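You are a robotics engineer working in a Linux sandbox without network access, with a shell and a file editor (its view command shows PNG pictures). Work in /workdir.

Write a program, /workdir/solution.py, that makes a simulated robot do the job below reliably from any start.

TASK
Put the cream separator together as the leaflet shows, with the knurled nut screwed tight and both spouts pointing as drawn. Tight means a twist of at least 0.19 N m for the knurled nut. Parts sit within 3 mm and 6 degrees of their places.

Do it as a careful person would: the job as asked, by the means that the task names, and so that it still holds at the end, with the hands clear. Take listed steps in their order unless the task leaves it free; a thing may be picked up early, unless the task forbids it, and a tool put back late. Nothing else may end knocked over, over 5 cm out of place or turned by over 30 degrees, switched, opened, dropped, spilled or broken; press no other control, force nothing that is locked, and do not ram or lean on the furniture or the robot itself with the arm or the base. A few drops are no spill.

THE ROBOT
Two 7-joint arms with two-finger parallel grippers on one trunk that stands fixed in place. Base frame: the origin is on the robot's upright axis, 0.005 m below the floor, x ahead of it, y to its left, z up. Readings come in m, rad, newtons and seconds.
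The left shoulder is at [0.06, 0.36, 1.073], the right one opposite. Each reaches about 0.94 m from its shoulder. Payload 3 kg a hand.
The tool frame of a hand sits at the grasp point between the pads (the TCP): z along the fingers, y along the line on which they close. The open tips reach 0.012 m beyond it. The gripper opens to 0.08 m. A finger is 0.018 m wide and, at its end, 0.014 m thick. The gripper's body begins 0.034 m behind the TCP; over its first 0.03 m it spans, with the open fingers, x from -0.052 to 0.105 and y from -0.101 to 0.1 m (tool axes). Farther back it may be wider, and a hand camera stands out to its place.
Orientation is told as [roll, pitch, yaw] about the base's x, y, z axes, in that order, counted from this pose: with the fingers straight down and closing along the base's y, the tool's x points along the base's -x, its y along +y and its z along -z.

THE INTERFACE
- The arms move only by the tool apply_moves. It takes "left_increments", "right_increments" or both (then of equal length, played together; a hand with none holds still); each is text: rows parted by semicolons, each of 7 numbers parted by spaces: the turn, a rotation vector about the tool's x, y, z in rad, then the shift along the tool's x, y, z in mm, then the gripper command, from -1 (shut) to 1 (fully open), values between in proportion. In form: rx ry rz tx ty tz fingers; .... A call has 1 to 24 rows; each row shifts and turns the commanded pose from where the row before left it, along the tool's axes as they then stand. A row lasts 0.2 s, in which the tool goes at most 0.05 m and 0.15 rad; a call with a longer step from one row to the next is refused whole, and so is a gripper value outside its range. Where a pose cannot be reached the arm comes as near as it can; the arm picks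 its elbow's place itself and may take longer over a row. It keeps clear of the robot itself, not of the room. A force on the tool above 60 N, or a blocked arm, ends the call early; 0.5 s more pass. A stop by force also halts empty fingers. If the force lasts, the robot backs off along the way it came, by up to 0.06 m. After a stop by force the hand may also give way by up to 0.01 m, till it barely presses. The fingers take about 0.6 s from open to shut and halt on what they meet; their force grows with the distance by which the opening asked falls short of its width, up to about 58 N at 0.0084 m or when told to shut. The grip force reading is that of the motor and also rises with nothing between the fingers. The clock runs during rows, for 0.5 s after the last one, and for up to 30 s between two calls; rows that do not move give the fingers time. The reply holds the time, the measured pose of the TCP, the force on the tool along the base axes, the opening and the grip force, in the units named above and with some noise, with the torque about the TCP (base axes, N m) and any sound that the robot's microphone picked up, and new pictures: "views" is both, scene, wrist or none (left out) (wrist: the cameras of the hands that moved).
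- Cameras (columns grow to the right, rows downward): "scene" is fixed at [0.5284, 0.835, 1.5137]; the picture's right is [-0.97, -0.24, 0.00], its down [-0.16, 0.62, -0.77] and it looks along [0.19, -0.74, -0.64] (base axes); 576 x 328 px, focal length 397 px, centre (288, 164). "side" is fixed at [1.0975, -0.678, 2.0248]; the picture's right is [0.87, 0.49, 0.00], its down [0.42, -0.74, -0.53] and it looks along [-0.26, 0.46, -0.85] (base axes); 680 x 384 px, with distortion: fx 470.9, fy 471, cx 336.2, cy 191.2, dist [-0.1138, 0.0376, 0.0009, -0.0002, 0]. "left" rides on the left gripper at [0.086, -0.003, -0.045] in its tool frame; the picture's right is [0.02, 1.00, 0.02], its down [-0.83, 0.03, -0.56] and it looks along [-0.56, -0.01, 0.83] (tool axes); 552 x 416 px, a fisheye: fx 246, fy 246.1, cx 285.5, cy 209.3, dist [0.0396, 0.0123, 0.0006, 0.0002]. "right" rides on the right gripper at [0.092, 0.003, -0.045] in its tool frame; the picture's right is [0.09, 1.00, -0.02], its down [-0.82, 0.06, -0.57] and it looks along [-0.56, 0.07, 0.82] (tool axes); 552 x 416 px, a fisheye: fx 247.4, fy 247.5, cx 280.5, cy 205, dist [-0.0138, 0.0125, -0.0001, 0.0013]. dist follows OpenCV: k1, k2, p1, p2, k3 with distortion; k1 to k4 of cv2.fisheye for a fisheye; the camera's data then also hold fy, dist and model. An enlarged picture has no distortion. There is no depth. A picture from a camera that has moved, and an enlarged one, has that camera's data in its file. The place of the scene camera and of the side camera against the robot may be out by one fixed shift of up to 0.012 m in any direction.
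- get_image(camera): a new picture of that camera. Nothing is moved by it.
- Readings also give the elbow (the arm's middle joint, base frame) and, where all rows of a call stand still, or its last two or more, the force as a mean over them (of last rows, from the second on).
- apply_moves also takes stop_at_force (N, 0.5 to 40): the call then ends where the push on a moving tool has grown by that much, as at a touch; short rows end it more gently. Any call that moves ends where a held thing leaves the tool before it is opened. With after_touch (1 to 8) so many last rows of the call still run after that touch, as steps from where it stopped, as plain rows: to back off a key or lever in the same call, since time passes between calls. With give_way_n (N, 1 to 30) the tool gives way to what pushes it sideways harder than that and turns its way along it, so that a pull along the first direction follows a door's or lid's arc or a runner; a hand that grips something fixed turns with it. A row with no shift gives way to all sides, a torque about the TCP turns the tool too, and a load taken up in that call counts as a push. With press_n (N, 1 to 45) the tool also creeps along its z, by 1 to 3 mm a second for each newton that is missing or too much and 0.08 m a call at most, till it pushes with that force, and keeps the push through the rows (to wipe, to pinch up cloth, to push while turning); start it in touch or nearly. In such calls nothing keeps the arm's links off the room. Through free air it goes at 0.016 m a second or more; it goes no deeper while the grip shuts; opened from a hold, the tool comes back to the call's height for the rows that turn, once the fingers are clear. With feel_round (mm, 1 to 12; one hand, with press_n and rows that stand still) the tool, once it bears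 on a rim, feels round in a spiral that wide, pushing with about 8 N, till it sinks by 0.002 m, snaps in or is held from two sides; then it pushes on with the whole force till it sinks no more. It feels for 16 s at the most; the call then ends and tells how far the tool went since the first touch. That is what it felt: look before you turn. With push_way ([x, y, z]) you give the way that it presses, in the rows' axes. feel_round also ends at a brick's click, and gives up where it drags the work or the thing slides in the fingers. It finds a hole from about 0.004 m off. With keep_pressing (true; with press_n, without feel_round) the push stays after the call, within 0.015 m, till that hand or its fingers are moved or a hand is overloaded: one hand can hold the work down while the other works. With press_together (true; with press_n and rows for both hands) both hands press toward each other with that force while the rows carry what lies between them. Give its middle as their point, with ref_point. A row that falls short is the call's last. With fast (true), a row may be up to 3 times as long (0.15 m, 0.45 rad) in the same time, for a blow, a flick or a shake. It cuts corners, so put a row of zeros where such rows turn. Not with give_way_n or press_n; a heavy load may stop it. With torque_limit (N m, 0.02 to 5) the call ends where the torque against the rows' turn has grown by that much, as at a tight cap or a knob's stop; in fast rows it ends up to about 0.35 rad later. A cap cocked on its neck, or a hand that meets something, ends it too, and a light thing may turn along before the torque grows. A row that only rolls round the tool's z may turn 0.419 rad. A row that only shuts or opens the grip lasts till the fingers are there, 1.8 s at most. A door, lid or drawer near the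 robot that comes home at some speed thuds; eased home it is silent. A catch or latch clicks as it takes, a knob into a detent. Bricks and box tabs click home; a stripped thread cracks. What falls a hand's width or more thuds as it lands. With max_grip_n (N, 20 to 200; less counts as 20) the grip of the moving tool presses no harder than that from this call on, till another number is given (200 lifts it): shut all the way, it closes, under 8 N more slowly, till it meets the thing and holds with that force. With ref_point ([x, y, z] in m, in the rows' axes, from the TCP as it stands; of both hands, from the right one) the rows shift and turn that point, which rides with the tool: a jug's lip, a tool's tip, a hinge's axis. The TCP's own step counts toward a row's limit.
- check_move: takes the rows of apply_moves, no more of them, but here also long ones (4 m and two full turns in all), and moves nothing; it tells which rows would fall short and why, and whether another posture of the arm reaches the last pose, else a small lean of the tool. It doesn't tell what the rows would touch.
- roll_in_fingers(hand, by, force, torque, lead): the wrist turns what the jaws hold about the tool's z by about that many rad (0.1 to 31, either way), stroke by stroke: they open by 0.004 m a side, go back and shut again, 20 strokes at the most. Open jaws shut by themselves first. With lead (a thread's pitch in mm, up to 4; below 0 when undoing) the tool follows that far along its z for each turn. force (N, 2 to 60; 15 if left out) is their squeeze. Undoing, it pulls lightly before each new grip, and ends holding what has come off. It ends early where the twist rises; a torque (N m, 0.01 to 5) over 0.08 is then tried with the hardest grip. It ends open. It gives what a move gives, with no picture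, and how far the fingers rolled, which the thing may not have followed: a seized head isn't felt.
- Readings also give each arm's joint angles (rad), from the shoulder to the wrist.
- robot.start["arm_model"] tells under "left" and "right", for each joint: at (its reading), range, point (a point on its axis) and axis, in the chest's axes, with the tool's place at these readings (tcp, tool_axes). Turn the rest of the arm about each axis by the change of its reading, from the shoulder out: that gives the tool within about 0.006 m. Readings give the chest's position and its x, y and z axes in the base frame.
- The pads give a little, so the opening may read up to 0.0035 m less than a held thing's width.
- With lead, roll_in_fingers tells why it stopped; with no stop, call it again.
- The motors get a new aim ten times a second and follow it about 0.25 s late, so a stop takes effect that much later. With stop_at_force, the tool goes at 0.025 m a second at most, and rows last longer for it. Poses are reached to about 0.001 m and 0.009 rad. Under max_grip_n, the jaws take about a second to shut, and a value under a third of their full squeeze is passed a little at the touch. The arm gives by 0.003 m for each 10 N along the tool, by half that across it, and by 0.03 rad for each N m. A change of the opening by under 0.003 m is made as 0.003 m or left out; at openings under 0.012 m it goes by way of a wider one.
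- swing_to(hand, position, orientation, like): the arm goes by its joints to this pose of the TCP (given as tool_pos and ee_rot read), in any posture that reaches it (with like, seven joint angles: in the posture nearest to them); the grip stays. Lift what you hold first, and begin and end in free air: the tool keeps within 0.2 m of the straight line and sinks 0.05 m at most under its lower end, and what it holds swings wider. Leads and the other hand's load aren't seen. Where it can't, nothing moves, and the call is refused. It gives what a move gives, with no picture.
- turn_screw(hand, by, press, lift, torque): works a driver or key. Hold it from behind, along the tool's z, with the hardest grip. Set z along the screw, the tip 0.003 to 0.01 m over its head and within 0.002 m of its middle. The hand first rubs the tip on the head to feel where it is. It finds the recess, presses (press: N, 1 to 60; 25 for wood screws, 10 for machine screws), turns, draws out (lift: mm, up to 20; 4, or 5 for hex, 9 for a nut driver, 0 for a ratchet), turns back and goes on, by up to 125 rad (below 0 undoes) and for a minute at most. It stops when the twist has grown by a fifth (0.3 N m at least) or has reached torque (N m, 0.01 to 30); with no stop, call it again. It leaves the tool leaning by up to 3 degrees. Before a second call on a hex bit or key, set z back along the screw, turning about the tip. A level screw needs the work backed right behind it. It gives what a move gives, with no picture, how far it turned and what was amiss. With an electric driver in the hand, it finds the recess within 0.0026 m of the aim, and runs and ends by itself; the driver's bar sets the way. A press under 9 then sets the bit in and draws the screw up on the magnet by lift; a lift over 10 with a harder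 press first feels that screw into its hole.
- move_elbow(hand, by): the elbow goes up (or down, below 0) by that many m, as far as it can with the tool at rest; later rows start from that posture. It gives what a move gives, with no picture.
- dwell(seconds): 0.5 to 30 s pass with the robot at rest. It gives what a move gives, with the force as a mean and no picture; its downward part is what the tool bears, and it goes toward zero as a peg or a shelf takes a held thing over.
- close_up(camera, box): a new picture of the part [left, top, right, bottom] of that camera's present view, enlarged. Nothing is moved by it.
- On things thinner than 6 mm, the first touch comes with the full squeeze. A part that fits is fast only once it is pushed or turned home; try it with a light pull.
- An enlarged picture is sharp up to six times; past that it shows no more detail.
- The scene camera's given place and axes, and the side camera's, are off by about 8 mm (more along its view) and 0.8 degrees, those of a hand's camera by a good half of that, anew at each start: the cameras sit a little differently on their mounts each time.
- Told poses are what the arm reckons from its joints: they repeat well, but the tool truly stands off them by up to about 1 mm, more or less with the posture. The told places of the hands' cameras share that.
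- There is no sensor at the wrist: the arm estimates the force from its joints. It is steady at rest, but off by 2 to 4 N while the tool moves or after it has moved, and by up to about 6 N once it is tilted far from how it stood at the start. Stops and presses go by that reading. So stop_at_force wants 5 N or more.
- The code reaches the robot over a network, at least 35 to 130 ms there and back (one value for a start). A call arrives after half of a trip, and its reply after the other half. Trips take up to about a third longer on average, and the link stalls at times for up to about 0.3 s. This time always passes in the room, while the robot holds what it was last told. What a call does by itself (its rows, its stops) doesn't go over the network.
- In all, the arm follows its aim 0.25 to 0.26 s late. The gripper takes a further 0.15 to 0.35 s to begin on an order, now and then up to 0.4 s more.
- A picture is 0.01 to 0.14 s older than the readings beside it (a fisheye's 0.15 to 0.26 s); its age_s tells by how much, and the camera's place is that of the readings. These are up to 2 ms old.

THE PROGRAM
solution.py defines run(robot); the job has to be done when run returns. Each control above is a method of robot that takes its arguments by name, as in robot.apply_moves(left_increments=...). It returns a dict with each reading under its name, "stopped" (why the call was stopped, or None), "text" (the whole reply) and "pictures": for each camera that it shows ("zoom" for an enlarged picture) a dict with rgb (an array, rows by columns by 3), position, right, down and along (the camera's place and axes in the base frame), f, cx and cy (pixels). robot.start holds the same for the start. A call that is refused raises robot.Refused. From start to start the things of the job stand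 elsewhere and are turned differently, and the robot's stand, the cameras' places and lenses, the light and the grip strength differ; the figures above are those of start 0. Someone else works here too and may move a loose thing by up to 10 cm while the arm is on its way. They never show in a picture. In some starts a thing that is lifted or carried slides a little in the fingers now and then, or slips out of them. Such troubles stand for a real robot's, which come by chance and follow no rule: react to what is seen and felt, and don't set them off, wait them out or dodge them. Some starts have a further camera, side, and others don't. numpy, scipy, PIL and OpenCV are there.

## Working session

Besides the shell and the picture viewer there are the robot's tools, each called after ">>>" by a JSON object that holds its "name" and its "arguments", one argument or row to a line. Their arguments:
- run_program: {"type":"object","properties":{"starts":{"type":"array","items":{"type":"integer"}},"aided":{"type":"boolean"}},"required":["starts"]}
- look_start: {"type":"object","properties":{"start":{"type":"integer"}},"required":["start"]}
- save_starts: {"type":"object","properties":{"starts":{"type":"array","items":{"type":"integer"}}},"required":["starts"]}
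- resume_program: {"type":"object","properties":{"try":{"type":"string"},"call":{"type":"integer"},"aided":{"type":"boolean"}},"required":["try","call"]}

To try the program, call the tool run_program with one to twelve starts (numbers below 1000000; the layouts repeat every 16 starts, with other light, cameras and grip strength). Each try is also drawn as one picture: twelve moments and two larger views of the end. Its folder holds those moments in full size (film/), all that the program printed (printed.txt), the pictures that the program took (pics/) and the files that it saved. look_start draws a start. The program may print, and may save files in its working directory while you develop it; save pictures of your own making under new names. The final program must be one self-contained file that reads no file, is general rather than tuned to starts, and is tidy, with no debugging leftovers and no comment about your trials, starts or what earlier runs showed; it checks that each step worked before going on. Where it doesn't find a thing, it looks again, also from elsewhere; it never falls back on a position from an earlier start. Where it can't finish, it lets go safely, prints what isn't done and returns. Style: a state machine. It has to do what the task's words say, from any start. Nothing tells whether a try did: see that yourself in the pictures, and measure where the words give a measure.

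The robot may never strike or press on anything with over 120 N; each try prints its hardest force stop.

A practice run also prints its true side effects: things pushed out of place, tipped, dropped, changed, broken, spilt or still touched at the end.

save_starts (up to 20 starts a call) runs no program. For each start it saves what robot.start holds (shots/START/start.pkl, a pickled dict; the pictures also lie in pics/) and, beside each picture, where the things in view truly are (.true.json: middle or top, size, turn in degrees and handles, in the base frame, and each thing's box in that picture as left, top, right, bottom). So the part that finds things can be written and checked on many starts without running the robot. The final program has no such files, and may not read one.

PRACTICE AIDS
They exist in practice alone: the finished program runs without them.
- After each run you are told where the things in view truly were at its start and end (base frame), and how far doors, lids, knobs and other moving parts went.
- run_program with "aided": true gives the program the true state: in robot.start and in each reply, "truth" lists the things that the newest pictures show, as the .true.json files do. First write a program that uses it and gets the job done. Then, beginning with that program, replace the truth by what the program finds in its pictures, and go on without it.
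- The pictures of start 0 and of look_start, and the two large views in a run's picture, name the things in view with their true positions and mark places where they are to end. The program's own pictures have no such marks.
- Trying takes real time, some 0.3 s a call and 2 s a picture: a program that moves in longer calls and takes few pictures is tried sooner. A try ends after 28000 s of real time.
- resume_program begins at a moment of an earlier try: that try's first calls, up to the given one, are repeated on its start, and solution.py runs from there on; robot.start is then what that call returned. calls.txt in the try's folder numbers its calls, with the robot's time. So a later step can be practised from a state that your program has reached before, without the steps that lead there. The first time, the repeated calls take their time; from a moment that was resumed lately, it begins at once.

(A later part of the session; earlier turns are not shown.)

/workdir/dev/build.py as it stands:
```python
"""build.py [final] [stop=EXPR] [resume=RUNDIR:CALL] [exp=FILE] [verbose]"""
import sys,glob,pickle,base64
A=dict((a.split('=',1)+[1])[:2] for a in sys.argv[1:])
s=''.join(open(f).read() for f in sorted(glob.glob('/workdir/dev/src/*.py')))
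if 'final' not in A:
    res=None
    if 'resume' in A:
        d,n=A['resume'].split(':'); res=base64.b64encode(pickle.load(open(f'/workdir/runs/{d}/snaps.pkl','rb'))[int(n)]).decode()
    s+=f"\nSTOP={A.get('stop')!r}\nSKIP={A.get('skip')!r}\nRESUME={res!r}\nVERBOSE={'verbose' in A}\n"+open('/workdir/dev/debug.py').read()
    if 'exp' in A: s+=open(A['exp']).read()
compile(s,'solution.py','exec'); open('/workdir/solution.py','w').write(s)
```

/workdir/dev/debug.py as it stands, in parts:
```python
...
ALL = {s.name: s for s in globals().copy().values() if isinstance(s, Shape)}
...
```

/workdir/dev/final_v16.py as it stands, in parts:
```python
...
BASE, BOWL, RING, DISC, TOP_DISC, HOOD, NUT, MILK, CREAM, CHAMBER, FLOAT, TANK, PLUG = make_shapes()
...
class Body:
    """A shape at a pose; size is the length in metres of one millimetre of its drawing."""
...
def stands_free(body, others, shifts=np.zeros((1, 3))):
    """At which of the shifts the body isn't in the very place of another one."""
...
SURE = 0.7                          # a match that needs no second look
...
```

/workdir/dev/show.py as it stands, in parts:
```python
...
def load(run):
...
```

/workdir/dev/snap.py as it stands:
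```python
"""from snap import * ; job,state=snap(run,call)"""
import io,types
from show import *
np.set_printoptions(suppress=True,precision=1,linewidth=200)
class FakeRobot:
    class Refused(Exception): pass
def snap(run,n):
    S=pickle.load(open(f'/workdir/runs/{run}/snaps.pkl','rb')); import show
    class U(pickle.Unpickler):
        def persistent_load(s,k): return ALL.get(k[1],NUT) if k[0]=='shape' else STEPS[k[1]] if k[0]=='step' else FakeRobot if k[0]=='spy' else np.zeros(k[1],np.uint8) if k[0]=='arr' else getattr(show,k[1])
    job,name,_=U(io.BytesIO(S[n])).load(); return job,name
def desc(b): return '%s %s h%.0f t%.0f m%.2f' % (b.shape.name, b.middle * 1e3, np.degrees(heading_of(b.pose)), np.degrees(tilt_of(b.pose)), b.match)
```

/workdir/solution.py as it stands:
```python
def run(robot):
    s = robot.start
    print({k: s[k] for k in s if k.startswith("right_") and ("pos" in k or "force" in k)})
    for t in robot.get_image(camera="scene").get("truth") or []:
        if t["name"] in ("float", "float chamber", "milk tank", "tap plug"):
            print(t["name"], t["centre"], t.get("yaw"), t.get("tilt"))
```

>>> {"name": "resume_program", "arguments": {
  "try": "104_start121",
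  "call": 438,
  "aided": true
}}

```text
start 121: the program ran to its end; ended at 886 s after 1 calls; force stops 0; side effects: none; picture: runs/107_start121/film.png
truly, at the start (base frame, m): bowl bottom middle [0.849, -0.037, 0.774], turned -94.0 degrees; rubber ring middle [0.688, -0.113, 0.758]; cone disc middle [0.613, -0.049, 0.764], turned -71.0 degrees; cone disc middle [0.62, -0.123, 0.764], turned 57.0 degrees; cone disc middle [0.626, -0.196, 0.764], turned 58.0 degrees; cone disc middle [0.633, -0.27, 0.764], turned 153.0 degrees; top disc middle [0.684, -0.043, 0.77], turned -72.0 degrees; bowl hood middle [0.621, 0.169, 0.762], turned -90.0 degrees; milk spout middle [0.834, -0.167, 0.763], turned 152.0 degrees; cream spout middle [0.578, 0.435, 0.755], turned -94.0 degrees; float chamber middle [0.839, 0.166, 0.76], turned -107.0 degrees; float middle [0.643, 0.307, 0.752], turned -88.0 degrees; milk tank middle [0.765, 0.454, 0.776], turned -83.0 degrees; tap plug middle [0.701, -0.283, 0.788], turned 149.0 degrees; knurled nut middle [0.703, -0.174, 0.753], turned 42.0 degrees; drying board middle [0.658, -0.156, 0.756], turned -85.0 degrees
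truly, at the end (base frame, m): milk spout middle [0.694, 0.123, 0.828], turned 126.0 degrees; cream spout middle [0.699, 0.066, 0.865], turned -117.0 degrees; float chamber middle [0.715, 0.095, 0.9], turned -112.0 degrees; milk tank middle [0.715, 0.095, 0.955], turned -104.0 degrees; tap plug middle [0.715, 0.095, 0.961], turned 97.0 degrees; drying board middle [0.66, -0.155, 0.756], turned -86.0 degrees
{'right_tool_pos': [0.4233, -0.5206, 1.1691], 'right_wrist_force': [0.5, -2.5, -2.4], 'right_grip_force': 0.0}
float chamber [0.715, 0.095, 0.9] -112.0 0
milk tank [0.715, 0.095, 0.955] -104.0 0
tap plug [0.715, 0.095, 0.961] 97.0 0
```

```bash
cd /workdir/dev && cp ../solution.py probe.py && cp final_v16.py ../solution.py
```

```text
(no output)
```

```bash
cd /workdir/dev && cp probe.py ../solution.py
```

```text
(no output)
```

>>> {"name": "resume_program", "arguments": {
  "try": "104_start121",
  "call": 411,
  "aided": true
}}

```text
start 121: the program ran to its end; ended at 846 s after 1 calls; force stops 0; side effects: sep plug is still touched; picture: runs/108_start121/film.png
truly, at the start (base frame, m): bowl bottom middle [0.849, -0.037, 0.774], turned -94.0 degrees; rubber ring middle [0.688, -0.113, 0.758]; cone disc middle [0.613, -0.049, 0.764], turned -71.0 degrees; cone disc middle [0.62, -0.123, 0.764], turned 57.0 degrees; cone disc middle [0.626, -0.196, 0.764], turned 58.0 degrees; cone disc middle [0.633, -0.27, 0.764], turned 153.0 degrees; top disc middle [0.684, -0.043, 0.77], turned -72.0 degrees; bowl hood middle [0.621, 0.169, 0.762], turned -90.0 degrees; milk spout middle [0.834, -0.167, 0.763], turned 152.0 degrees; cream spout middle [0.578, 0.435, 0.755], turned -94.0 degrees; float chamber middle [0.839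, 0.166, 0.76], turned -107.0 degrees; float middle [0.643, 0.307, 0.752], turned -88.0 degrees; milk tank middle [0.765, 0.454, 0.776], turned -83.0 degrees; tap plug middle [0.701, -0.283, 0.788], turned 149.0 degrees; knurled nut middle [0.703, -0.174, 0.753], turned 42.0 degrees; drying board middle [0.658, -0.156, 0.756], turned -85.0 degrees
truly, at the end (base frame, m): bowl bottom middle [0.715, 0.096, 0.845], turned -89.0 degrees; rubber ring middle [0.715, 0.095, 0.818]; cone disc middle [0.715, 0.096, 0.826], turned -81.0 degrees; cone disc middle [0.715, 0.096, 0.831], turned 69.0 degrees; cone disc middle [0.715, 0.096, 0.835], turned 69.0 degrees; cone disc middle [0.715, 0.096, 0.839], turned 159.0 degrees; top disc middle [0.715, 0.096, 0.85], turned -81.0 degrees; bowl hood middle [0.716, 0.096, 0.845], turned -99.0 degrees; milk spout middle [0.694, 0.123, 0.828], turned 126.0 degrees; cream spout middle [0.699, 0.066, 0.865], turned -117.0 degrees; float chamber middle [0.715, 0.096, 0.9], turned -112.0 degrees; float middle [0.715, 0.091, 0.905], turned -102.0 degrees; milk tank middle [0.714, 0.095, 0.955], turned -104.0 degrees; tap plug middle [0.713, 0.096, 0.984], turned 97.0 degrees; knurled nut middle [0.715, 0.096, 0.875], turned 168.0 degrees; drying board middle [0.66, -0.155, 0.756], turned -86.0 degrees
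{'right_tool_pos': [0.7135, 0.0961, 1.0222], 'right_wrist_force': [1.6, -3.0, -1.2], 'right_grip_force': 31.7}
float chamber [0.715, 0.096, 0.9] -112.0 0
float [0.715, 0.091, 0.905] -102.0 0
milk tank [0.714, 0.095, 0.955] -104.0 0
tap plug [0.713, 0.096, 0.984] 97.0 0
```

```bash
cd /workdir/dev && cp final_v16.py ../solution.py
```

```text
(no output)
```

```bash
cd /workdir/dev && cp probe.py ../solution.py; sed -n 362,392p ../runs/104_start121/calls.txt | awk '{printf "%s:%s:%s ", $1,$2,substr($4,1,5)}'
```

```text
362:754.6:apply 363:758.2:apply 364:758.8:close 365:759.7:close 366:761.0:apply 367:762.2:apply 368:763.5:apply 369:764.7:apply 370:765.9:apply 371:768.7:apply 372:770.1:apply 373:772.7:apply 374:774.1:apply 375:774.6:close 376:781.0:apply 377:781.5:close 378:782.5:apply 379:783.1:close 380:784.4:apply 381:785.6:apply 382:787.4:apply 383:788.6:apply 384:790.6:apply 385:795.7:apply 386:796.2:get_i 387:799.0:apply 388:800.2:apply 389:801.5:apply 390:802.7:apply 391:804.2:apply 392:805.7:apply 
```

>>> {"name": "resume_program", "arguments": {
  "try": "104_start121",
  "call": 406,
  "aided": true
}}

```text
start 121: the program ran to its end; ended at 834 s after 1 calls; force stops 0; side effects: sep plug is still touched; picture: runs/109_start121/film.png
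truly, at the start (base frame, m): bowl bottom middle [0.849, -0.037, 0.774], turned -94.0 degrees; rubber ring middle [0.688, -0.113, 0.758]; cone disc middle [0.613, -0.049, 0.764], turned -71.0 degrees; cone disc middle [0.62, -0.123, 0.764], turned 57.0 degrees; cone disc middle [0.626, -0.196, 0.764], turned 58.0 degrees; cone disc middle [0.633, -0.27, 0.764], turned 153.0 degrees; top disc middle [0.684, -0.043, 0.77], turned -72.0 degrees; bowl hood middle [0.621, 0.169, 0.762], turned -90.0 degrees; milk spout middle [0.834, -0.167, 0.763], turned 152.0 degrees; cream spout middle [0.578, 0.435, 0.755], turned -94.0 degrees; float chamber middle [0.839, 0.166, 0.76], turned -107.0 degrees; float middle [0.643, 0.307, 0.752], turned -88.0 degrees; milk tank middle [0.765, 0.454, 0.776], turned -83.0 degrees; tap plug middle [0.701, -0.283, 0.788], turned 149.0 degrees; knurled nut middle [0.703, -0.174, 0.753], turned 42.0 degrees; drying board middle [0.658, -0.156, 0.756], turned -85.0 degrees
truly, at the end (base frame, m): bowl bottom middle [0.715, 0.096, 0.845], turned -89.0 degrees; rubber ring middle [0.715, 0.095, 0.818]; cone disc middle [0.715, 0.096, 0.826], turned -81.0 degrees; cone disc middle [0.715, 0.096, 0.831], turned 69.0 degrees; cone disc middle [0.715, 0.096, 0.835], turned 69.0 degrees; cone disc middle [0.715, 0.096, 0.839], turned 159.0 degrees; top disc middle [0.715, 0.096, 0.85], turned -81.0 degrees; bowl hood middle [0.716, 0.096, 0.845], turned -99.0 degrees; milk spout middle [0.694, 0.123, 0.828], turned 126.0 degrees; cream spout middle [0.699, 0.066, 0.865], turned -117.0 degrees; float chamber middle [0.715, 0.096, 0.9], turned -112.0 degrees; float middle [0.715, 0.091, 0.905], turned -102.0 degrees; milk tank middle [0.714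, 0.095, 0.955], turned -104.0 degrees; tap plug middle [0.702, -0.282, 0.818], turned 148.0 degrees; knurled nut middle [0.715, 0.096, 0.875], turned 168.0 degrees; drying board middle [0.66, -0.155, 0.756], turned -86.0 degrees
{'right_tool_pos': [0.7024, -0.2826, 0.8558], 'right_wrist_force': [0.7, -2.0, -2.3], 'right_grip_force': 31.7}
float chamber [0.715, 0.096, 0.9] -112.0 0
float [0.715, 0.091, 0.905] -102.0 0
milk tank [0.714, 0.095, 0.955] -104.0 0
tap plug [0.702, -0.282, 0.818] 148.0 0
```

```bash
cd /workdir/dev && cp final_v16.py ../solution.py
```

```text
(no output)
```

```bash
cd /workdir/dev && cp probe.py ../solution.py
```

```text
(no output)
```

>>> {"name": "resume_program", "arguments": {
  "try": "104_start121",
  "call": 391,
  "aided": true
}}

```text
start 121: the program ran to its end; ended at 804 s after 1 calls; force stops 0; side effects: sep tank is still touched; picture: runs/110_start121/film.png
truly, at the start (base frame, m): bowl bottom middle [0.849, -0.037, 0.774], turned -94.0 degrees; rubber ring middle [0.688, -0.113, 0.758]; cone disc middle [0.613, -0.049, 0.764], turned -71.0 degrees; cone disc middle [0.62, -0.123, 0.764], turned 57.0 degrees; cone disc middle [0.626, -0.196, 0.764], turned 58.0 degrees; cone disc middle [0.633, -0.27, 0.764], turned 153.0 degrees; top disc middle [0.684, -0.043, 0.77], turned -72.0 degrees; bowl hood middle [0.621, 0.169, 0.762], turned -90.0 degrees; milk spout middle [0.834, -0.167, 0.763], turned 152.0 degrees; cream spout middle [0.578, 0.435, 0.755], turned -94.0 degrees; float chamber middle [0.839, 0.166, 0.76], turned -107.0 degrees; float middle [0.643, 0.307, 0.752], turned -88.0 degrees; milk tank middle [0.765, 0.454, 0.776], turned -83.0 degrees; tap plug middle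 [0.701, -0.283, 0.788], turned 149.0 degrees; knurled nut middle [0.703, -0.174, 0.753], turned 42.0 degrees; drying board middle [0.658, -0.156, 0.756], turned -85.0 degrees
truly, at the end (base frame, m): bowl bottom middle [0.715, 0.096, 0.845], turned -89.0 degrees; rubber ring middle [0.715, 0.095, 0.818]; cone disc middle [0.715, 0.096, 0.826], turned -81.0 degrees; cone disc middle [0.715, 0.096, 0.831], turned 69.0 degrees; cone disc middle [0.715, 0.096, 0.835], turned 69.0 degrees; cone disc middle [0.715, 0.096, 0.839], turned 159.0 degrees; top disc middle [0.715, 0.096, 0.85], turned -81.0 degrees; bowl hood middle [0.716, 0.096, 0.845], turned -99.0 degrees; milk spout middle [0.694, 0.123, 0.828], turned 126.0 degrees; cream spout middle [0.699, 0.066, 0.865], turned -117.0 degrees; float chamber middle [0.714, 0.096, 0.9], turned -112.0 degrees; float middle [0.715, 0.091, 0.905], turned -102.0 degrees; milk tank middle [0.715, 0.095, 0.955], turned -104.0 degrees; tap plug middle [0.702, -0.282, 0.788], turned 148.0 degrees; knurled nut middle [0.715, 0.096, 0.875], turned 168.0 degrees; leaflet middle [1.063, 0.145, 0.881], turned -78.0 degrees
{'right_tool_pos': [0.4199, -0.5199, 1.1706], 'right_wrist_force': [0.8, -3.5, -1.0], 'right_grip_force': 0.1}
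float chamber [0.714, 0.096, 0.9] -112.0 0
float [0.715, 0.091, 0.905] -102.0 0
milk tank [0.715, 0.095, 0.955] -104.0 0
tap plug [0.702, -0.282, 0.788] 148.0 0
```

```bash
cd /workdir/dev && cp final_v16.py ../solution.py
```

```text
(no output)
```

```bash
cd /workdir/dev && cat > probe2.py <<'EOF'
import numpy as np
from scipy.spatial.transform import Rotation
np.set_printoptions(suppress=True, precision=1)
def show(robot, s):
    T = {t["name"]: t for t in robot.get_image(camera="scene").get("truth") or []}
    print(np.array(s["left_tool_pos"]) * 1e3, s["left_wrist_force"], *["%s%s y%s t%s" % (n[-5:], (np.array(T[n]["centre"]) * 1e3).round().astype(int), T[n].get("yaw"), T[n].get("tilt")) for n in ("float", "float chamber", "milk tank") if n in T])
def run(robot):
    s = robot.start; show(robot, s)
    R = Rotation.from_euler("xyz", s["left_ee_rot"]).as_matrix() @ np.diag([-1, 1, -1])
    row = "0 0 0 %.4f %.4f %.4f -1" % tuple(R.T @ (0, 0, -1.27))
    for _ in range(9):
        show(robot, robot.apply_moves(left_increments=row))
EOF
cp probe2.py ../solution.py
```

```text
(no output)
```

>>> {"name": "resume_program", "arguments": {
  "try": "104_start121",
  "call": 390,
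  "aided": true
}}

```text
start 121: the program ran to its end; ended at 811 s after 19 calls; force stops 0; side effects: sep tank is still touched; picture: runs/111_start121/film.png
truly, at the start (base frame, m): bowl bottom middle [0.849, -0.037, 0.774], turned -94.0 degrees; rubber ring middle [0.688, -0.113, 0.758]; cone disc middle [0.613, -0.049, 0.764], turned -71.0 degrees; cone disc middle [0.62, -0.123, 0.764], turned 57.0 degrees; cone disc middle [0.626, -0.196, 0.764], turned 58.0 degrees; cone disc middle [0.633, -0.27, 0.764], turned 153.0 degrees; top disc middle [0.684, -0.043, 0.77], turned -72.0 degrees; bowl hood middle [0.621, 0.169, 0.762], turned -90.0 degrees; milk spout middle [0.834, -0.167, 0.763], turned 152.0 degrees; cream spout middle [0.578, 0.435, 0.755], turned -94.0 degrees; float chamber middle [0.839, 0.166, 0.76], turned -107.0 degrees; float middle [0.643, 0.307, 0.752], turned -88.0 degrees; milk tank middle [0.765, 0.454, 0.776], turned -83.0 degrees; tap plug middle [0.701, -0.283, 0.788], turned 149.0 degrees; knurled nut middle [0.703, -0.174, 0.753], turned 42.0 degrees; drying board middle [0.658, -0.156, 0.756], turned -85.0 degrees
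truly, at the end (base frame, m): bowl bottom middle [0.715, 0.096, 0.845], turned -89.0 degrees; rubber ring middle [0.715, 0.095, 0.818]; cone disc middle [0.715, 0.096, 0.826], turned -81.0 degrees; cone disc middle [0.715, 0.096, 0.831], turned 69.0 degrees; cone disc middle [0.715, 0.096, 0.835], turned 69.0 degrees; cone disc middle [0.715, 0.096, 0.839], turned 159.0 degrees; top disc middle [0.715, 0.096, 0.85], turned -81.0 degrees; bowl hood middle [0.716, 0.096, 0.845], turned -99.0 degrees; milk spout middle [0.695, 0.122, 0.828], turned 127.0 degrees; cream spout middle [0.697, 0.067, 0.865], turned -122.0 degrees; float chamber middle [0.715, 0.095, 0.9], turned -116.0 degrees; float middle [0.715, 0.094, 0.905], turned -109.0 degrees; milk tank middle [0.715, 0.096, 0.955], turned -104.0 degrees; tap plug middle [0.702, -0.282, 0.788], turned 148.0 degrees; knurled nut middle [0.715, 0.096, 0.875], turned 168.0 degrees; leaflet middle [1.063, 0.145, 0.881], turned -78.0 degrees
[786.2 135.4 990.9] [-0.5, 2.6, -1.1] float[715  94 905] y-109.0 t0 amber[715  95 900] y-116.0 t0  tank[715  95 963] y-104.0 t0
[786.5 135.2 990. ] [0.1, 1.8, -0.9] float[715  94 905] y-109.0 t0 amber[715  95 900] y-116.0 t0  tank[715  95 962] y-104.0 t0
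[786.8 135.3 988.5] [0.2, 1.2, -0.9] float[715  94 905] y-109.0 t0 amber[715  95 900] y-116.0 t0  tank[715  95 961] y-104.0 t0
[787.1 135.3 986.5] [0.3, 1.8, -0.3] float[715  94 905] y-109.0 t0 amber[715  95 900] y-116.0 t0  tank[716  95 959] y-104.0 t0
[786.7 135.4 985.7] [0.2, 2.1, -0.4] float[715  94 905] y-109.0 t0 amber[715  95 900] y-116.0 t0  tank[715  95 958] y-104.0 t0
[786.7 135.5 984.2] [0.7, 2.4, -0.1] float[715  94 905] y-109.0 t0 amber[715  95 900] y-116.0 t0  tank[715  95 956] y-104.0 t0
[787.2 135.6 983.4] [1.1, 2.2, 0.0] float[715  94 905] y-109.0 t0 amber[715  95 900] y-116.0 t0  tank[716  95 955] y-104.0 t0
[786.9 135.4 982.3] [0.9, 2.2, 0.9] float[715  94 905] y-109.0 t0 amber[715  95 900] y-116.0 t0  tank[715  95 955] y-104.0 t0
[786.6 135.6 982.2] [1.1, 2.2, 3.2] float[715  94 905] y-109.0 t0 amber[715  95 900] y-116.0 t0  tank[715  96 955] y-104.0 t0
[786.6 135.6 982.1] [1.0, 2.5, 5.6] float[715  94 905] y-109.0 t0 amber[715  95 900] y-116.0 t0  tank[715  96 955] y-104.0 t0
```

```bash
cd /workdir/dev && cp final_v16.py ../solution.py
```

```text
(no output)
```

```bash
cd /workdir/dev && cat > probe3.py <<'EOF'
import numpy as np
from scipy.spatial.transform import Rotation
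def show(robot):
    T = {t["name"]: t for t in robot.get_image(camera="scene").get("truth") or []}
    return " ".join("%s%s y%d" % (n[-5:], (np.array(T[n]["centre"][:2]) * 1e3).round().astype(int), T[n].get("yaw")) for n in ("float", "float chamber") if n in T)
def run(robot):
    s = robot.start
    R = Rotation.from_euler("xyz", s["left_ee_rot"]).as_matrix() @ np.diag([-1, 1, -1])
    rows = lambda d, n: ";".join(["0 0 0 %.4f %.4f %.4f -1" % tuple(R.T @ (0, 0, d / n))] * n)
    top = s["left_tool_pos"][2]
    for n in (12,) * 5 + (3,) * 5:
        r = robot.apply_moves(left_increments=rows(-11.3, n), stop_at_force=6); a = show(robot)
        robot.apply_moves(left_increments=rows(11.3 if not r["stopped"] else (top - r["left_tool_pos"][2]) * 1e3, 12))
        print(n, bool(r["stopped"]), r["left_wrist_force"][2], a, "| up", show(robot))
EOF
cp probe3.py ../solution.py
```

```text
(no output)
```

>>> {"name": "resume_program", "arguments": {
  "try": "104_start121",
  "call": 390,
  "aided": true
}}

```text
start 121: the program ran to its end; ended at 859 s after 40 calls; force stops 0; side effects: sep tank is still touched; picture: runs/112_start121/film.png
truly, at the start (base frame, m): bowl bottom middle [0.849, -0.037, 0.774], turned -94.0 degrees; rubber ring middle [0.688, -0.113, 0.758]; cone disc middle [0.613, -0.049, 0.764], turned -71.0 degrees; cone disc middle [0.62, -0.123, 0.764], turned 57.0 degrees; cone disc middle [0.626, -0.196, 0.764], turned 58.0 degrees; cone disc middle [0.633, -0.27, 0.764], turned 153.0 degrees; top disc middle [0.684, -0.043, 0.77], turned -72.0 degrees; bowl hood middle [0.621, 0.169, 0.762], turned -90.0 degrees; milk spout middle [0.834, -0.167, 0.763], turned 152.0 degrees; cream spout middle [0.578, 0.435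, 0.755], turned -94.0 degrees; float chamber middle [0.839, 0.166, 0.76], turned -107.0 degrees; float middle [0.643, 0.307, 0.752], turned -88.0 degrees; milk tank middle [0.765, 0.454, 0.776], turned -83.0 degrees; tap plug middle [0.701, -0.283, 0.788], turned 149.0 degrees; knurled nut middle [0.703, -0.174, 0.753], turned 42.0 degrees; drying board middle [0.658, -0.156, 0.756], turned -85.0 degrees
truly, at the end (base frame, m): milk spout middle [0.695, 0.122, 0.828], turned 127.0 degrees; cream spout middle [0.697, 0.067, 0.865], turned -122.0 degrees; float chamber middle [0.715, 0.095, 0.9], turned -116.0 degrees; milk tank middle [0.715, 0.096, 0.963], turned -104.0 degrees; tap plug middle [0.702, -0.282, 0.788], turned 148.0 degrees; leaflet middle [1.063, 0.145, 0.881], turned -78.0 degrees; drying board middle [0.66, -0.155, 0.756], turned -86.0 degrees
12 True -0.7 amber[715  95] y-116 | up amber[715  95] y-116
12 True 0.6 amber[715  95] y-116 | up amber[715  95] y-116
12 True 0.0 amber[715  95] y-116 | up amber[715  95] y-116
12 True -0.6 amber[715  95] y-116 | up amber[715  95] y-116
12 True 1.0 amber[715  95] y-116 | up amber[715  95] y-116
3 True -0.4 amber[715  95] y-116 | up amber[715  95] y-116
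3 True 0.0 amber[715  95] y-116 | up amber[715  95] y-116
3 True 0.8 amber[715  95] y-116 | up amber[715  95] y-116
3 True -1.2 amber[715  95] y-116 | up amber[715  95] y-116
3 True 0.2 amber[715  95] y-116 | up amber[715  95] y-116
```

```bash
cd /workdir/dev && cp final_v16.py ../solution.py
```

```text
(no output)
```

```bash
cd /workdir/dev && python3 - <<'EOF'
from snap import *
changed=[];n=0
for f in sorted(glob.glob('/tmp/td_*.pkl')):
    found=[Body(ALL[a],p,s,m) for a,p,s,m in pickle.load(open(f,'rb'))]
    if not found: continue
    def pick(found):
        wanted=[DISC]*4+[TOP_DISC]; loose=[]
        for b in sorted(found,key=lambda b:-b.match):
            if b.shape in wanted and b.match>SURE and stands_free(b,loose): wanted.remove(b.shape); loose.append(b)
        return loose
    cones=[b for b in found if b.shape is DISC and b.match>SURE]
    old,new=pick(found),pick([b for b in found if b.shape is not TOP_DISC or stands_free(b,cones)])
    n+=1; assert len(new)==5,f
    if old!=new: changed.append((f,len(old),len(new)))
print(n,changed)
EOF
python3 build.py final && cp -r src src_v17 && cp ../solution.py final_v17.py && diff final_v16.py final_v17.py; md5sum ../solution.py; awk 'length>118' ../solution.py | wc -l
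```

```text
24 [('/tmp/td_105_start117.pkl', 4, 5)]
1471a1472,1474
>         cones = [body for body in found if body.shape is DISC and body.match > SURE]
>         found = [body for body in found                     # a cone disc may pass for the top disc
>                  if body.shape is not TOP_DISC or stands_free(body, cones)]
c4a8bffd1c22ace640aa5e4e14a5b1c1  ../solution.py
0
```

>>> {"name": "run_program", "arguments": {
  "starts": [123,124,125,126,127]
}}

```text
start 123: the program ran to its end; ended at 857 s after 448 calls; force stops 0; side effects: none; picture: runs/113_start123/film.png
truly, at the start (base frame, m): bowl bottom middle [0.583, 0.009, 0.788], turned -79.0 degrees; rubber ring middle [0.696, -0.185, 0.771]; cone disc middle [0.605, -0.123, 0.778], turned 12.0 degrees; cone disc middle [0.621, -0.2, 0.778], turned -150.0 degrees; cone disc middle [0.638, -0.278, 0.778], turned -97.0 degrees; cone disc middle [0.654, -0.355, 0.778], turned -159.0 degrees; top disc middle [0.679, -0.107, 0.784], turned -101.0 degrees; bowl hood middle [0.856, -0.012, 0.775], turned -116.0 degrees; milk spout middle [0.906, -0.162, 0.777], turned 70.0 degrees; cream spout middle [0.59, 0.382, 0.768], turned -55.0 degrees; float chamber middle [0.781, 0.198, 0.773], turned -78.0 degrees; float middle [0.576, 0.116, 0.765], turned -118.0 degrees; milk tank middle [0.787, 0.418, 0.79], turned -61.0 degrees; tap plug middle [0.72, -0.361, 0.803], turned -67.0 degrees; knurled nut middle [0.711, -0.277, 0.766], turned -138.0 degrees; drying board middle [0.667, -0.231, 0.769], turned -78.0 degrees
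truly, at the end (base frame, m): bowl bottom middle [0.708, 0.036, 0.864], turned -94.0 degrees; rubber ring middle [0.707, 0.037, 0.835]; cone disc middle [0.708, 0.036, 0.845], turned 9.0 degrees; cone disc middle [0.708, 0.036, 0.849], turned -141.0 degrees; cone disc middle [0.708, 0.036, 0.854], turned -82.0 degrees; cone disc middle [0.708, 0.036, 0.858], turned -141.0 degrees; top disc middle [0.708, 0.036, 0.87], turned -111.0 degrees; bowl hood middle [0.708, 0.036, 0.863], turned -116.0 degrees; milk spout middle [0.688, 0.067, 0.846], turned 123.0 degrees; cream spout middle [0.693, 0.005, 0.886], turned -116.0 degrees; float chamber middle [0.708, 0.037, 0.923], turned -88.0 degrees; float middle [0.709, 0.036, 0.929], turned -114.0 degrees; milk tank middle [0.707, 0.036, 0.982], turned -87.0 degrees; tap plug middle [0.708, 0.037, 0.989], turned -85.0 degrees; knurled nut middle [0.708, 0.036, 0.897], turned 36.0 degrees

start 124: the program ran to its end; ended at 914 s after 464 calls; force stops 0; side effects: none; picture: runs/113_start124/film.png
truly, at the start (base frame, m): bowl bottom middle [0.851, -0.15, 0.784], turned -83.0 degrees; rubber ring middle [0.616, -0.334, 0.768]; cone disc middle [0.555, -0.259, 0.774], turned 54.0 degrees; cone disc middle [0.547, -0.33, 0.774], turned 54.0 degrees; cone disc middle [0.538, -0.401, 0.774], turned -100.0 degrees; cone disc middle [0.529, -0.472, 0.774], turned -2.0 degrees; top disc middle [0.623, -0.267, 0.78], turned 25.0 degrees; bowl hood middle [0.716, 0.102, 0.772], turned -88.0 degrees; milk spout middle [0.676, 0.25, 0.773], turned -110.0 degrees; cream spout middle [0.781, -0.347, 0.766], turned 88.0 degrees; float chamber middle [0.85, 0.004, 0.77], turned -91.0 degrees; float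 middle [0.575, -0.064, 0.763], turned -133.0 degrees; milk tank middle [0.858, 0.293, 0.786], turned -82.0 degrees; tap plug middle [0.6, -0.46, 0.797], turned -125.0 degrees; knurled nut middle [0.61, -0.406, 0.764], turned 54.0 degrees; drying board middle [0.576, -0.37, 0.766], turned -97.0 degrees
truly, at the end (base frame, m): bowl bottom middle [0.708, -0.089, 0.852], turned -45.0 degrees; rubber ring middle [0.707, -0.089, 0.827]; cone disc middle [0.708, -0.089, 0.835], turned 60.0 degrees; cone disc middle [0.708, -0.089, 0.839], turned 60.0 degrees; cone disc middle [0.708, -0.089, 0.843], turned -89.0 degrees; cone disc middle [0.708, -0.089, 0.847], turned 31.0 degrees; top disc middle [0.708, -0.089, 0.858], turned 30.0 degrees; bowl hood middle [0.708, -0.089, 0.852], turned -89.0 degrees; milk spout middle [0.695, -0.059, 0.836], turned 112.0 degrees; cream spout middle [0.687, -0.115, 0.872], turned -127.0 degrees; float chamber middle [0.707, -0.089, 0.906], turned -100.0 degrees; float middle [0.707, -0.089, 0.911], turned -137.0 degrees; milk tank middle [0.706, -0.089, 0.959], turned -107.0 degrees; tap plug middle [0.707, -0.089, 0.965], turned -98.0 degrees; knurled nut middle [0.708, -0.089, 0.882], turned -96.0 degrees
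approach: the bowl hood is no longer where it was

start 125: the program ran to its end; ended at 904 s after 451 calls; force stops 0; side effects: none; picture: runs/113_start125/film.png
truly, at the start (base frame, m): bowl bottom middle [0.832, -0.195, 0.784], turned -113.0 degrees; rubber ring middle [0.643, -0.306, 0.767]; cone disc middle [0.589, -0.217, 0.774], turned 134.0 degrees; cone disc middle [0.573, -0.291, 0.774], turned -57.0 degrees; cone disc middle [0.557, -0.364, 0.774], turned -20.0 degrees; cone disc middle [0.542, -0.438, 0.774], turned 21.0 degrees; top disc middle [0.66, -0.232, 0.78], turned 90.0 degrees; bowl hood middle [0.581, -0.034, 0.772], turned -114.0 degrees; milk spout middle [0.677, 0.244, 0.773], turned -108.0 degrees; cream spout middle [0.847, -0.361, 0.765], turned 99.0 degrees; float chamber middle [0.826, 0.019, 0.77], turned -72.0 degrees; float middle [0.675, 0.011, 0.762], turned -101.0 degrees; milk tank middle [0.883, 0.248, 0.786], turned -95.0 degrees; tap plug middle [0.597, -0.439, 0.798], turned -40.0 degrees; knurled nut middle [0.612, -0.362, 0.763], turned -90.0 degrees; drying board middle [0.601, -0.335, 0.765], turned -102.0 degrees
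truly, at the end (base frame, m): bowl bottom middle [0.706, -0.087, 0.856], turned -103.0 degrees; rubber ring middle [0.705, -0.087, 0.829]; cone disc middle [0.706, -0.087, 0.838], turned 153.0 degrees; cone disc middle [0.706, -0.088, 0.843], turned -45.0 degrees; cone disc middle [0.706, -0.088, 0.847], turned 15.0 degrees; cone disc middle [0.706, -0.087, 0.853], turned 62.0 degrees; top disc middle [0.706, -0.088, 0.863], turned 92.0 degrees; bowl hood middle [0.706, -0.088, 0.857], turned -127.0 degrees; milk spout middle [0.693, -0.056, 0.839], turned 113.0 degrees; cream spout middle [0.686, -0.115, 0.878], turned -127.0 degrees; float chamber middle [0.705, -0.089, 0.913], turned -79.0 degrees; float middle [0.705, -0.089, 0.918], turned -124.0 degrees; milk tank middle [0.704, -0.089, 0.969], turned -117.0 degrees; tap plug middle [0.705, -0.088, 0.975], turned -97.0 degrees; knurled nut middle [0.706, -0.087, 0.888], turned -127.0 degrees

start 126: the program ran to its end; ended at 848 s after 446 calls; force stops 0; side effects: none; picture: runs/113_start126/film.png
truly, at the start (base frame, m): bowl bottom middle [0.584, -0.136, 0.772], turned -142.0 degrees; rubber ring middle [0.621, -0.382, 0.755]; cone disc middle [0.563, -0.295, 0.762], turned -126.0 degrees; cone disc middle [0.551, -0.369, 0.762], turned 32.0 degrees; cone disc middle [0.54, -0.444, 0.762], turned -80.0 degrees; cone disc middle [0.528, -0.518, 0.762], turned 141.0 degrees; top disc middle [0.635, -0.306, 0.769], turned 31.0 degrees; bowl hood middle [0.8, -0.329, 0.76], turned -111.0 degrees; milk spout middle [0.645, 0.164, 0.761], turned -100.0 degrees; cream spout middle [0.806, -0.485, 0.753], turned 110.0 degrees; float chamber middle [0.808, 0.004, 0.758],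 turned -70.0 degrees; float middle [0.603, 0.002, 0.75], turned -121.0 degrees; milk tank middle [0.837, 0.159, 0.774], turned -124.0 degrees; tap plug middle [0.599, -0.529, 0.786], turned -161.0 degrees; knurled nut middle [0.62, -0.448, 0.751], turned -67.0 degrees; drying board middle [0.581, -0.412, 0.753], turned -99.0 degrees
truly, at the end (base frame, m): rubber ring middle [0.703, -0.161, 0.817]; cone disc middle [0.704, -0.16, 0.826], turned -138.0 degrees; cone disc middle [0.703, -0.159, 0.83], turned 42.0 degrees; cone disc middle [0.704, -0.16, 0.835], turned -60.0 degrees; cone disc middle [0.703, -0.16, 0.84], turned 158.0 degrees; top disc middle [0.703, -0.16, 0.851], turned 38.0 degrees; bowl hood middle [0.704, -0.16, 0.845], turned -106.0 degrees; milk spout middle [0.694, -0.127, 0.827], turned 107.0 degrees; cream spout middle [0.682, -0.185, 0.865], turned -133.0 degrees; float chamber middle [0.704, -0.159, 0.9], turned -82.0 degrees; float middle [0.703, -0.158, 0.906], turned -132.0 degrees; milk tank middle [0.702, -0.16, 0.957], turned -149.0 degrees; tap plug middle [0.703, -0.159, 0.963], turned -102.0 degrees; knurled nut middle [0.703, -0.159, 0.876], turned 82.0 degrees

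start 127: the program ran to its end; ended at 848 s after 432 calls; force stops 0; side effects: none; picture: runs/113_start127/film.png
truly, at the start (base frame, m): bowl bottom middle [0.834, -0.003, 0.784], turned -87.0 degrees; rubber ring middle [0.684, -0.203, 0.767]; cone disc middle [0.601, -0.134, 0.774], turned -98.0 degrees; cone disc middle [0.61, -0.211, 0.774], turned -60.0 degrees; cone disc middle [0.62, -0.288, 0.774], turned 31.0 degrees; cone disc middle [0.63, -0.365, 0.774], turned 73.0 degrees; top disc middle [0.674, -0.125, 0.781], turned -129.0 degrees; bowl hood middle [0.576, 0.04, 0.772], turned -101.0 degrees; milk spout middle [0.849, -0.265, 0.773], turned 68.0 degrees; cream spout middle [0.573, 0.367, 0.765], turned -95.0 degrees; float chamber middle [0.754, 0.223, 0.77], turned -68.0 degrees; float middle [0.608, 0.214, 0.762], turned -79.0 degrees; milk tank middle [0.746, 0.396, 0.786], turned -94.0 degrees; tap plug middle [0.72, -0.334, 0.799], turned -175.0 degrees; knurled nut middle [0.686, -0.268, 0.763], turned -35.0 degrees; drying board middle [0.652, -0.245, 0.765], turned -83.0 degrees
truly, at the end (base frame, m): bowl bottom middle [0.707, 0.054, 0.859], turned -92.0 degrees; cone disc middle [0.707, 0.054, 0.839], turned -105.0 degrees; cone disc middle [0.707, 0.054, 0.844], turned -45.0 degrees; cone disc middle [0.707, 0.054, 0.848], turned 15.0 degrees; cone disc middle [0.707, 0.054, 0.853], turned 105.0 degrees; top disc middle [0.707, 0.054, 0.864], turned -135.0 degrees; bowl hood middle [0.707, 0.054, 0.858], turned -115.0 degrees; milk spout middle [0.687, 0.083, 0.841], turned 127.0 degrees; cream spout middle [0.692, 0.023, 0.88], turned -115.0 degrees; float chamber middle [0.707, 0.055, 0.916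], turned -77.0 degrees; float middle [0.706, 0.055, 0.921], turned -82.0 degrees; milk tank middle [0.707, 0.055, 0.974], turned -134.0 degrees; tap plug middle [0.707, 0.055, 0.98], turned -84.0 degrees; knurled nut middle [0.707, 0.054, 0.891], turned 109.0 degrees
approach: the milk tank is no longer where it was
```

```bash
md5sum /workdir/solution.py /workdir/dev/final_v17.py
```

```text
c4a8bffd1c22ace640aa5e4e14a5b1c1  /workdir/solution.py
c4a8bffd1c22ace640aa5e4e14a5b1c1  /workdir/dev/final_v17.py
```

>>> {"name": "run_program", "arguments": {
  "starts": [129,130,131,132,133]
}}

```text
start 129: the program ran to its end; ended at 959 s after 471 calls; force stops 0; side effects: none; picture: runs/114_start129/film.png
truly, at the start (base frame, m): bowl bottom middle [0.602, 0.013, 0.787], turned -122.0 degrees; rubber ring middle [0.695, -0.195, 0.77]; cone disc middle [0.608, -0.133, 0.777], turned 74.0 degrees; cone disc middle [0.622, -0.211, 0.777], turned -114.0 degrees; cone disc middle [0.636, -0.288, 0.777], turned -59.0 degrees; cone disc middle [0.65, -0.366, 0.777], turned 59.0 degrees; top disc middle [0.682, -0.12, 0.783], turned -108.0 degrees; bowl hood middle [0.892, -0.083, 0.775], turned -118.0 degrees; milk spout middle [0.838, 0.407, 0.776], turned -124.0 degrees; cream spout middle [0.884, -0.233, 0.767], turned 90.0 degrees; float chamber middle [0.851, 0.121, 0.772], turned -118.0 degrees; float middle [0.613, 0.094, 0.764], turned -50.0 degrees; milk tank middle [0.653, 0.322, 0.789], turned -128.0 degrees; tap plug middle [0.724, -0.352, 0.802], turned 161.0 degrees; knurled nut middle [0.691, -0.289, 0.765], turned 69.0 degrees; drying board middle [0.666, -0.243, 0.768], turned -80.0 degrees
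truly, at the end (base frame, m): bowl bottom middle [0.745, 0.018, 0.863], turned -160.0 degrees; rubber ring middle [0.745, 0.019, 0.834]; cone disc middle [0.745, 0.018, 0.843], turned 74.0 degrees; cone disc middle [0.745, 0.018, 0.849], turned -97.0 degrees; cone disc middle [0.745, 0.018, 0.854], turned -40.0 degrees; cone disc middle [0.744, 0.018, 0.858], turned 80.0 degrees; top disc middle [0.744, 0.018, 0.869], turned -100.0 degrees; bowl hood middle [0.745, 0.018, 0.862], turned -119.0 degrees; milk spout middle [0.728, 0.049, 0.845], turned 118.0 degrees; cream spout middle [0.726, -0.013, 0.885], turned -121.0 degrees; float chamber middle [0.744, 0.017, 0.922], turned -136.0 degrees; float middle [0.745, 0.016, 0.927], turned -52.0 degrees; milk tank middle [0.744, 0.017, 0.98], turned -145.0 degrees; tap plug middle [0.744, 0.017, 0.987], turned -92.0 degrees; knurled nut middle [0.745, 0.018, 0.896], turned -121.0 degrees
carry: the right arm didn't get there (stopped in row 3 (right hand): the held thing left the tool; the commanded pose is now the measured one)
carry: the right arm didn't get there (stopped in row 4 (right hand): the held thing left the tool; the commanded pose is now the measured one)

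start 130: the program ran to its end; ended at 1012 s after 516 calls; force stops 0; side effects: none; picture: runs/114_start130/film.png
truly, at the start (base frame, m): bowl bottom middle [0.832, -0.001, 0.786], turned -68.0 degrees; rubber ring middle [0.701, -0.127, 0.768]; cone disc middle [0.603, -0.076, 0.775], turned -106.0 degrees; cone disc middle [0.628, -0.152, 0.775], turned -73.0 degrees; cone disc middle [0.652, -0.229, 0.775], turned 9.0 degrees; cone disc middle [0.677, -0.305, 0.775], turned 77.0 degrees; top disc middle [0.677, -0.052, 0.782], turned 56.0 degrees; bowl hood middle [0.575, 0.141, 0.773], turned -101.0 degrees; milk spout middle [0.726, 0.514, 0.774], turned -84.0 degrees; cream spout middle [0.896, -0.234, 0.765], turned 132.0 degrees; float chamber middle [0.799, 0.225, 0.771], turned -120.0 degrees; float middle [0.663, 0.212, 0.762], turned -92.0 degrees; milk tank middle [0.573, 0.399, 0.788], turned -77.0 degrees; tap plug middle [0.746, -0.259, 0.801], turned 52.0 degrees; knurled nut middle [0.719, -0.214, 0.763], turned -35.0 degrees; drying board middle [0.677, -0.179, 0.766], turned -72.0 degrees
truly, at the end (base frame, m): bowl bottom middle [0.712, 0.1, 0.863], turned -91.0 degrees; rubber ring middle [0.711, 0.101, 0.833]; cone disc middle [0.713, 0.099, 0.843], turned -91.0 degrees; cone disc middle [0.713, 0.099, 0.848], turned -61.0 degrees; cone disc middle [0.712, 0.099, 0.853], turned 43.0 degrees; cone disc middle [0.712, 0.099, 0.858], turned 103.0 degrees; top disc middle [0.712, 0.099, 0.87], turned 50.0 degrees; bowl hood middle [0.713, 0.099, 0.863], turned -122.0 degrees; milk spout middle [0.691, 0.129, 0.845], turned 128.0 degrees; cream spout middle [0.699, 0.066, 0.885], turned -111.0 degrees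; float chamber middle [0.712, 0.099, 0.923], turned -126.0 degrees; float middle [0.712, 0.099, 0.928], turned -83.0 degrees; milk tank middle [0.711, 0.1, 0.983], turned -70.0 degrees; tap plug middle [0.712, 0.1, 0.989], turned 99.0 degrees; knurled nut middle [0.712, 0.1, 0.897], turned 137.0 degrees

start 131: the program ran to its end; ended at 861 s after 432 calls; force stops 0; side effects: none; picture: runs/114_start131/film.png
truly, at the start (base frame, m): bowl bottom middle [0.808, -0.12, 0.783], turned -103.0 degrees; rubber ring middle [0.656, -0.249, 0.768]; cone disc middle [0.596, -0.171, 0.773], turned 55.0 degrees; cone disc middle [0.587, -0.242, 0.773], turned -154.0 degrees; cone disc middle [0.577, -0.313, 0.773], turned -177.0 degrees; cone disc middle [0.567, -0.384, 0.773], turned 41.0 degrees; top disc middle [0.664, -0.18, 0.78], turned -149.0 degrees; bowl hood middle [0.677, 0.063, 0.771], turned -52.0 degrees; milk spout middle [0.624, 0.255, 0.772], turned -74.0 degrees; cream spout middle [0.818, -0.274, 0.765], turned 73.0 degrees; float chamber middle [0.804, 0.166, 0.77], turned -70.0 degrees; float middle [0.583, 0.092, 0.762], turned -98.0 degrees; milk tank middle [0.82, 0.363, 0.785], turned -99.0 degrees; tap plug middle [0.649, -0.378, 0.796], turned -48.0 degrees; knurled nut middle [0.666, -0.307, 0.763], turned -131.0 degrees; drying board middle [0.616, -0.282, 0.765], turned -98.0 degrees
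truly, at the end (base frame, m): bowl bottom middle [0.725, -0.048, 0.852], turned -100.0 degrees; rubber ring middle [0.725, -0.048, 0.826]; cone disc middle [0.725, -0.048, 0.834], turned 54.0 degrees; cone disc middle [0.725, -0.048, 0.838], turned -156.0 degrees; cone disc middle [0.725, -0.048, 0.843], turned 178.0 degrees; cone disc middle [0.725, -0.047, 0.847], turned 55.0 degrees; top disc middle [0.725, -0.047, 0.857], turned -155.0 degrees; bowl hood middle [0.726, -0.047, 0.852], turned -60.0 degrees; milk spout middle [0.711, -0.019, 0.835], turned 117.0 degrees; cream spout middle [0.708, -0.076, 0.872], turned -122.0 degrees; float chamber middle [0.725, -0.048, 0.905], turned -86.0 degrees; float middle [0.726, -0.047, 0.91], turned -103.0 degrees; milk tank middle [0.724, -0.048, 0.958], turned -132.0 degrees; tap plug middle [0.724, -0.048, 0.964], turned -93.0 degrees; knurled nut middle [0.725, -0.048, 0.882], turned 21.0 degrees

start 132: the program ran to its end; ended at 909 s after 467 calls; force stops 0; side effects: none; picture: runs/114_start132/film.png
truly, at the start (base frame, m): bowl bottom middle [0.802, -0.149, 0.766], turned -74.0 degrees; rubber ring middle [0.659, -0.235, 0.751]; cone disc middle [0.592, -0.162, 0.756], turned -86.0 degrees; cone disc middle [0.59, -0.233, 0.756], turned 134.0 degrees; cone disc middle [0.589, -0.305, 0.756], turned 61.0 degrees; cone disc middle [0.587, -0.376, 0.756], turned 67.0 degrees; top disc middle [0.661, -0.164, 0.763], turned -118.0 degrees; bowl hood middle [0.596, -0.041, 0.754], turned -68.0 degrees; milk spout middle [0.864, -0.318, 0.755], turned -55.0 degrees; cream spout middle [0.645, 0.304, 0.748], turned 57.0 degrees; float chamber middle [0.786, 0.108, 0.753], turned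 -65.0 degrees; float middle [0.67, 0.102, 0.745], turned -91.0 degrees; milk tank middle [0.783, 0.289, 0.768], turned -94.0 degrees; tap plug middle [0.659, -0.359, 0.779], turned 159.0 degrees; knurled nut middle [0.647, -0.301, 0.746], turned -72.0 degrees; drying board middle [0.624, -0.27, 0.748], turned -91.0 degrees
truly, at the end (base frame, m): bowl bottom middle [0.724, -0.035, 0.834], turned -102.0 degrees; cone disc middle [0.724, -0.035, 0.817], turned -96.0 degrees; cone disc middle [0.724, -0.035, 0.821], turned 144.0 degrees; cone disc middle [0.724, -0.036, 0.826], turned 78.0 degrees; bowl hood middle [0.725, -0.035, 0.835], turned -85.0 degrees; milk spout middle [0.712, -0.006, 0.818], turned 113.0 degrees; cream spout middle [0.708, -0.063, 0.854], turned -123.0 degrees; float chamber middle [0.725, -0.036, 0.888], turned -84.0 degrees; float middle [0.724, -0.036, 0.893], turned 70.0 degrees; milk tank middle [0.724, -0.036, 0.941], turned -114.0 degrees; tap plug middle [0.724, -0.036, 0.947], turned -94.0 degrees; knurled nut middle [0.724, -0.035, 0.864], turned 174.0 degrees
take: the cream spout didn't come up with the hand

start 133: the program ran to its end; ended at 822 s after 421 calls; force stops 0; side effects: none; picture: runs/114_start133/film.png
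truly, at the start (base frame, m): bowl bottom middle [0.751, -0.285, 0.783], turned -137.0 degrees; rubber ring middle [0.551, -0.433, 0.768]; cone disc middle [0.496, -0.358, 0.774], turned -102.0 degrees; cone disc middle [0.489, -0.427, 0.774], turned -109.0 degrees; cone disc middle [0.482, -0.496, 0.774], turned -102.0 degrees; cone disc middle [0.475, -0.565, 0.774], turned 77.0 degrees; top disc middle [0.562, -0.364, 0.78], turned -168.0 degrees; bowl hood middle [0.592, -0.056, 0.772], turned -100.0 degrees; milk spout middle [0.66, 0.17, 0.773], turned -125.0 degrees; cream spout middle [0.781, -0.479, 0.766], turned 54.0 degrees; float chamber middle [0.844, 0.001, 0.77], turned -124.0 degrees; float middle [0.695, -0.008, 0.763], turned -90.0 degrees; milk tank middle [0.843, 0.18, 0.785], turned -91.0 degrees; tap plug middle [0.568, -0.562, 0.796], turned 147.0 degrees; knurled nut middle [0.54, -0.514, 0.764], turned -92.0 degrees; drying board middle [0.519, -0.465, 0.766], turned -96.0 degrees
truly, at the end (base frame, m): bowl bottom middle [0.68, -0.191, 0.85], turned -172.0 degrees; rubber ring middle [0.679, -0.192, 0.825]; cone disc middle [0.68, -0.191, 0.833], turned -92.0 degrees; cone disc middle [0.68, -0.191, 0.837], turned -92.0 degrees; cone disc middle [0.68, -0.191, 0.841], turned -89.0 degrees; cone disc middle [0.68, -0.191, 0.846], turned 105.0 degrees; top disc middle [0.68, -0.191, 0.856], turned -165.0 degrees; bowl hood middle [0.68, -0.191, 0.85], turned -129.0 degrees; milk spout middle [0.672, -0.162, 0.834], turned 106.0 degrees; cream spout middle [0.659, -0.214, 0.869], turned -134.0 degrees; float chamber middle [0.68, -0.192, 0.901], turned -138.0 degrees; float middle [0.68, -0.191, 0.906], turned -104.0 degrees; milk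 tank middle [0.679, -0.192, 0.953], turned -120.0 degrees; tap plug middle [0.68, -0.192, 0.959], turned -104.0 degrees; knurled nut middle [0.68, -0.191, 0.879], turned -70.0 degrees; drying board middle [0.519, -0.464, 0.766], turned -96.0 degrees
```

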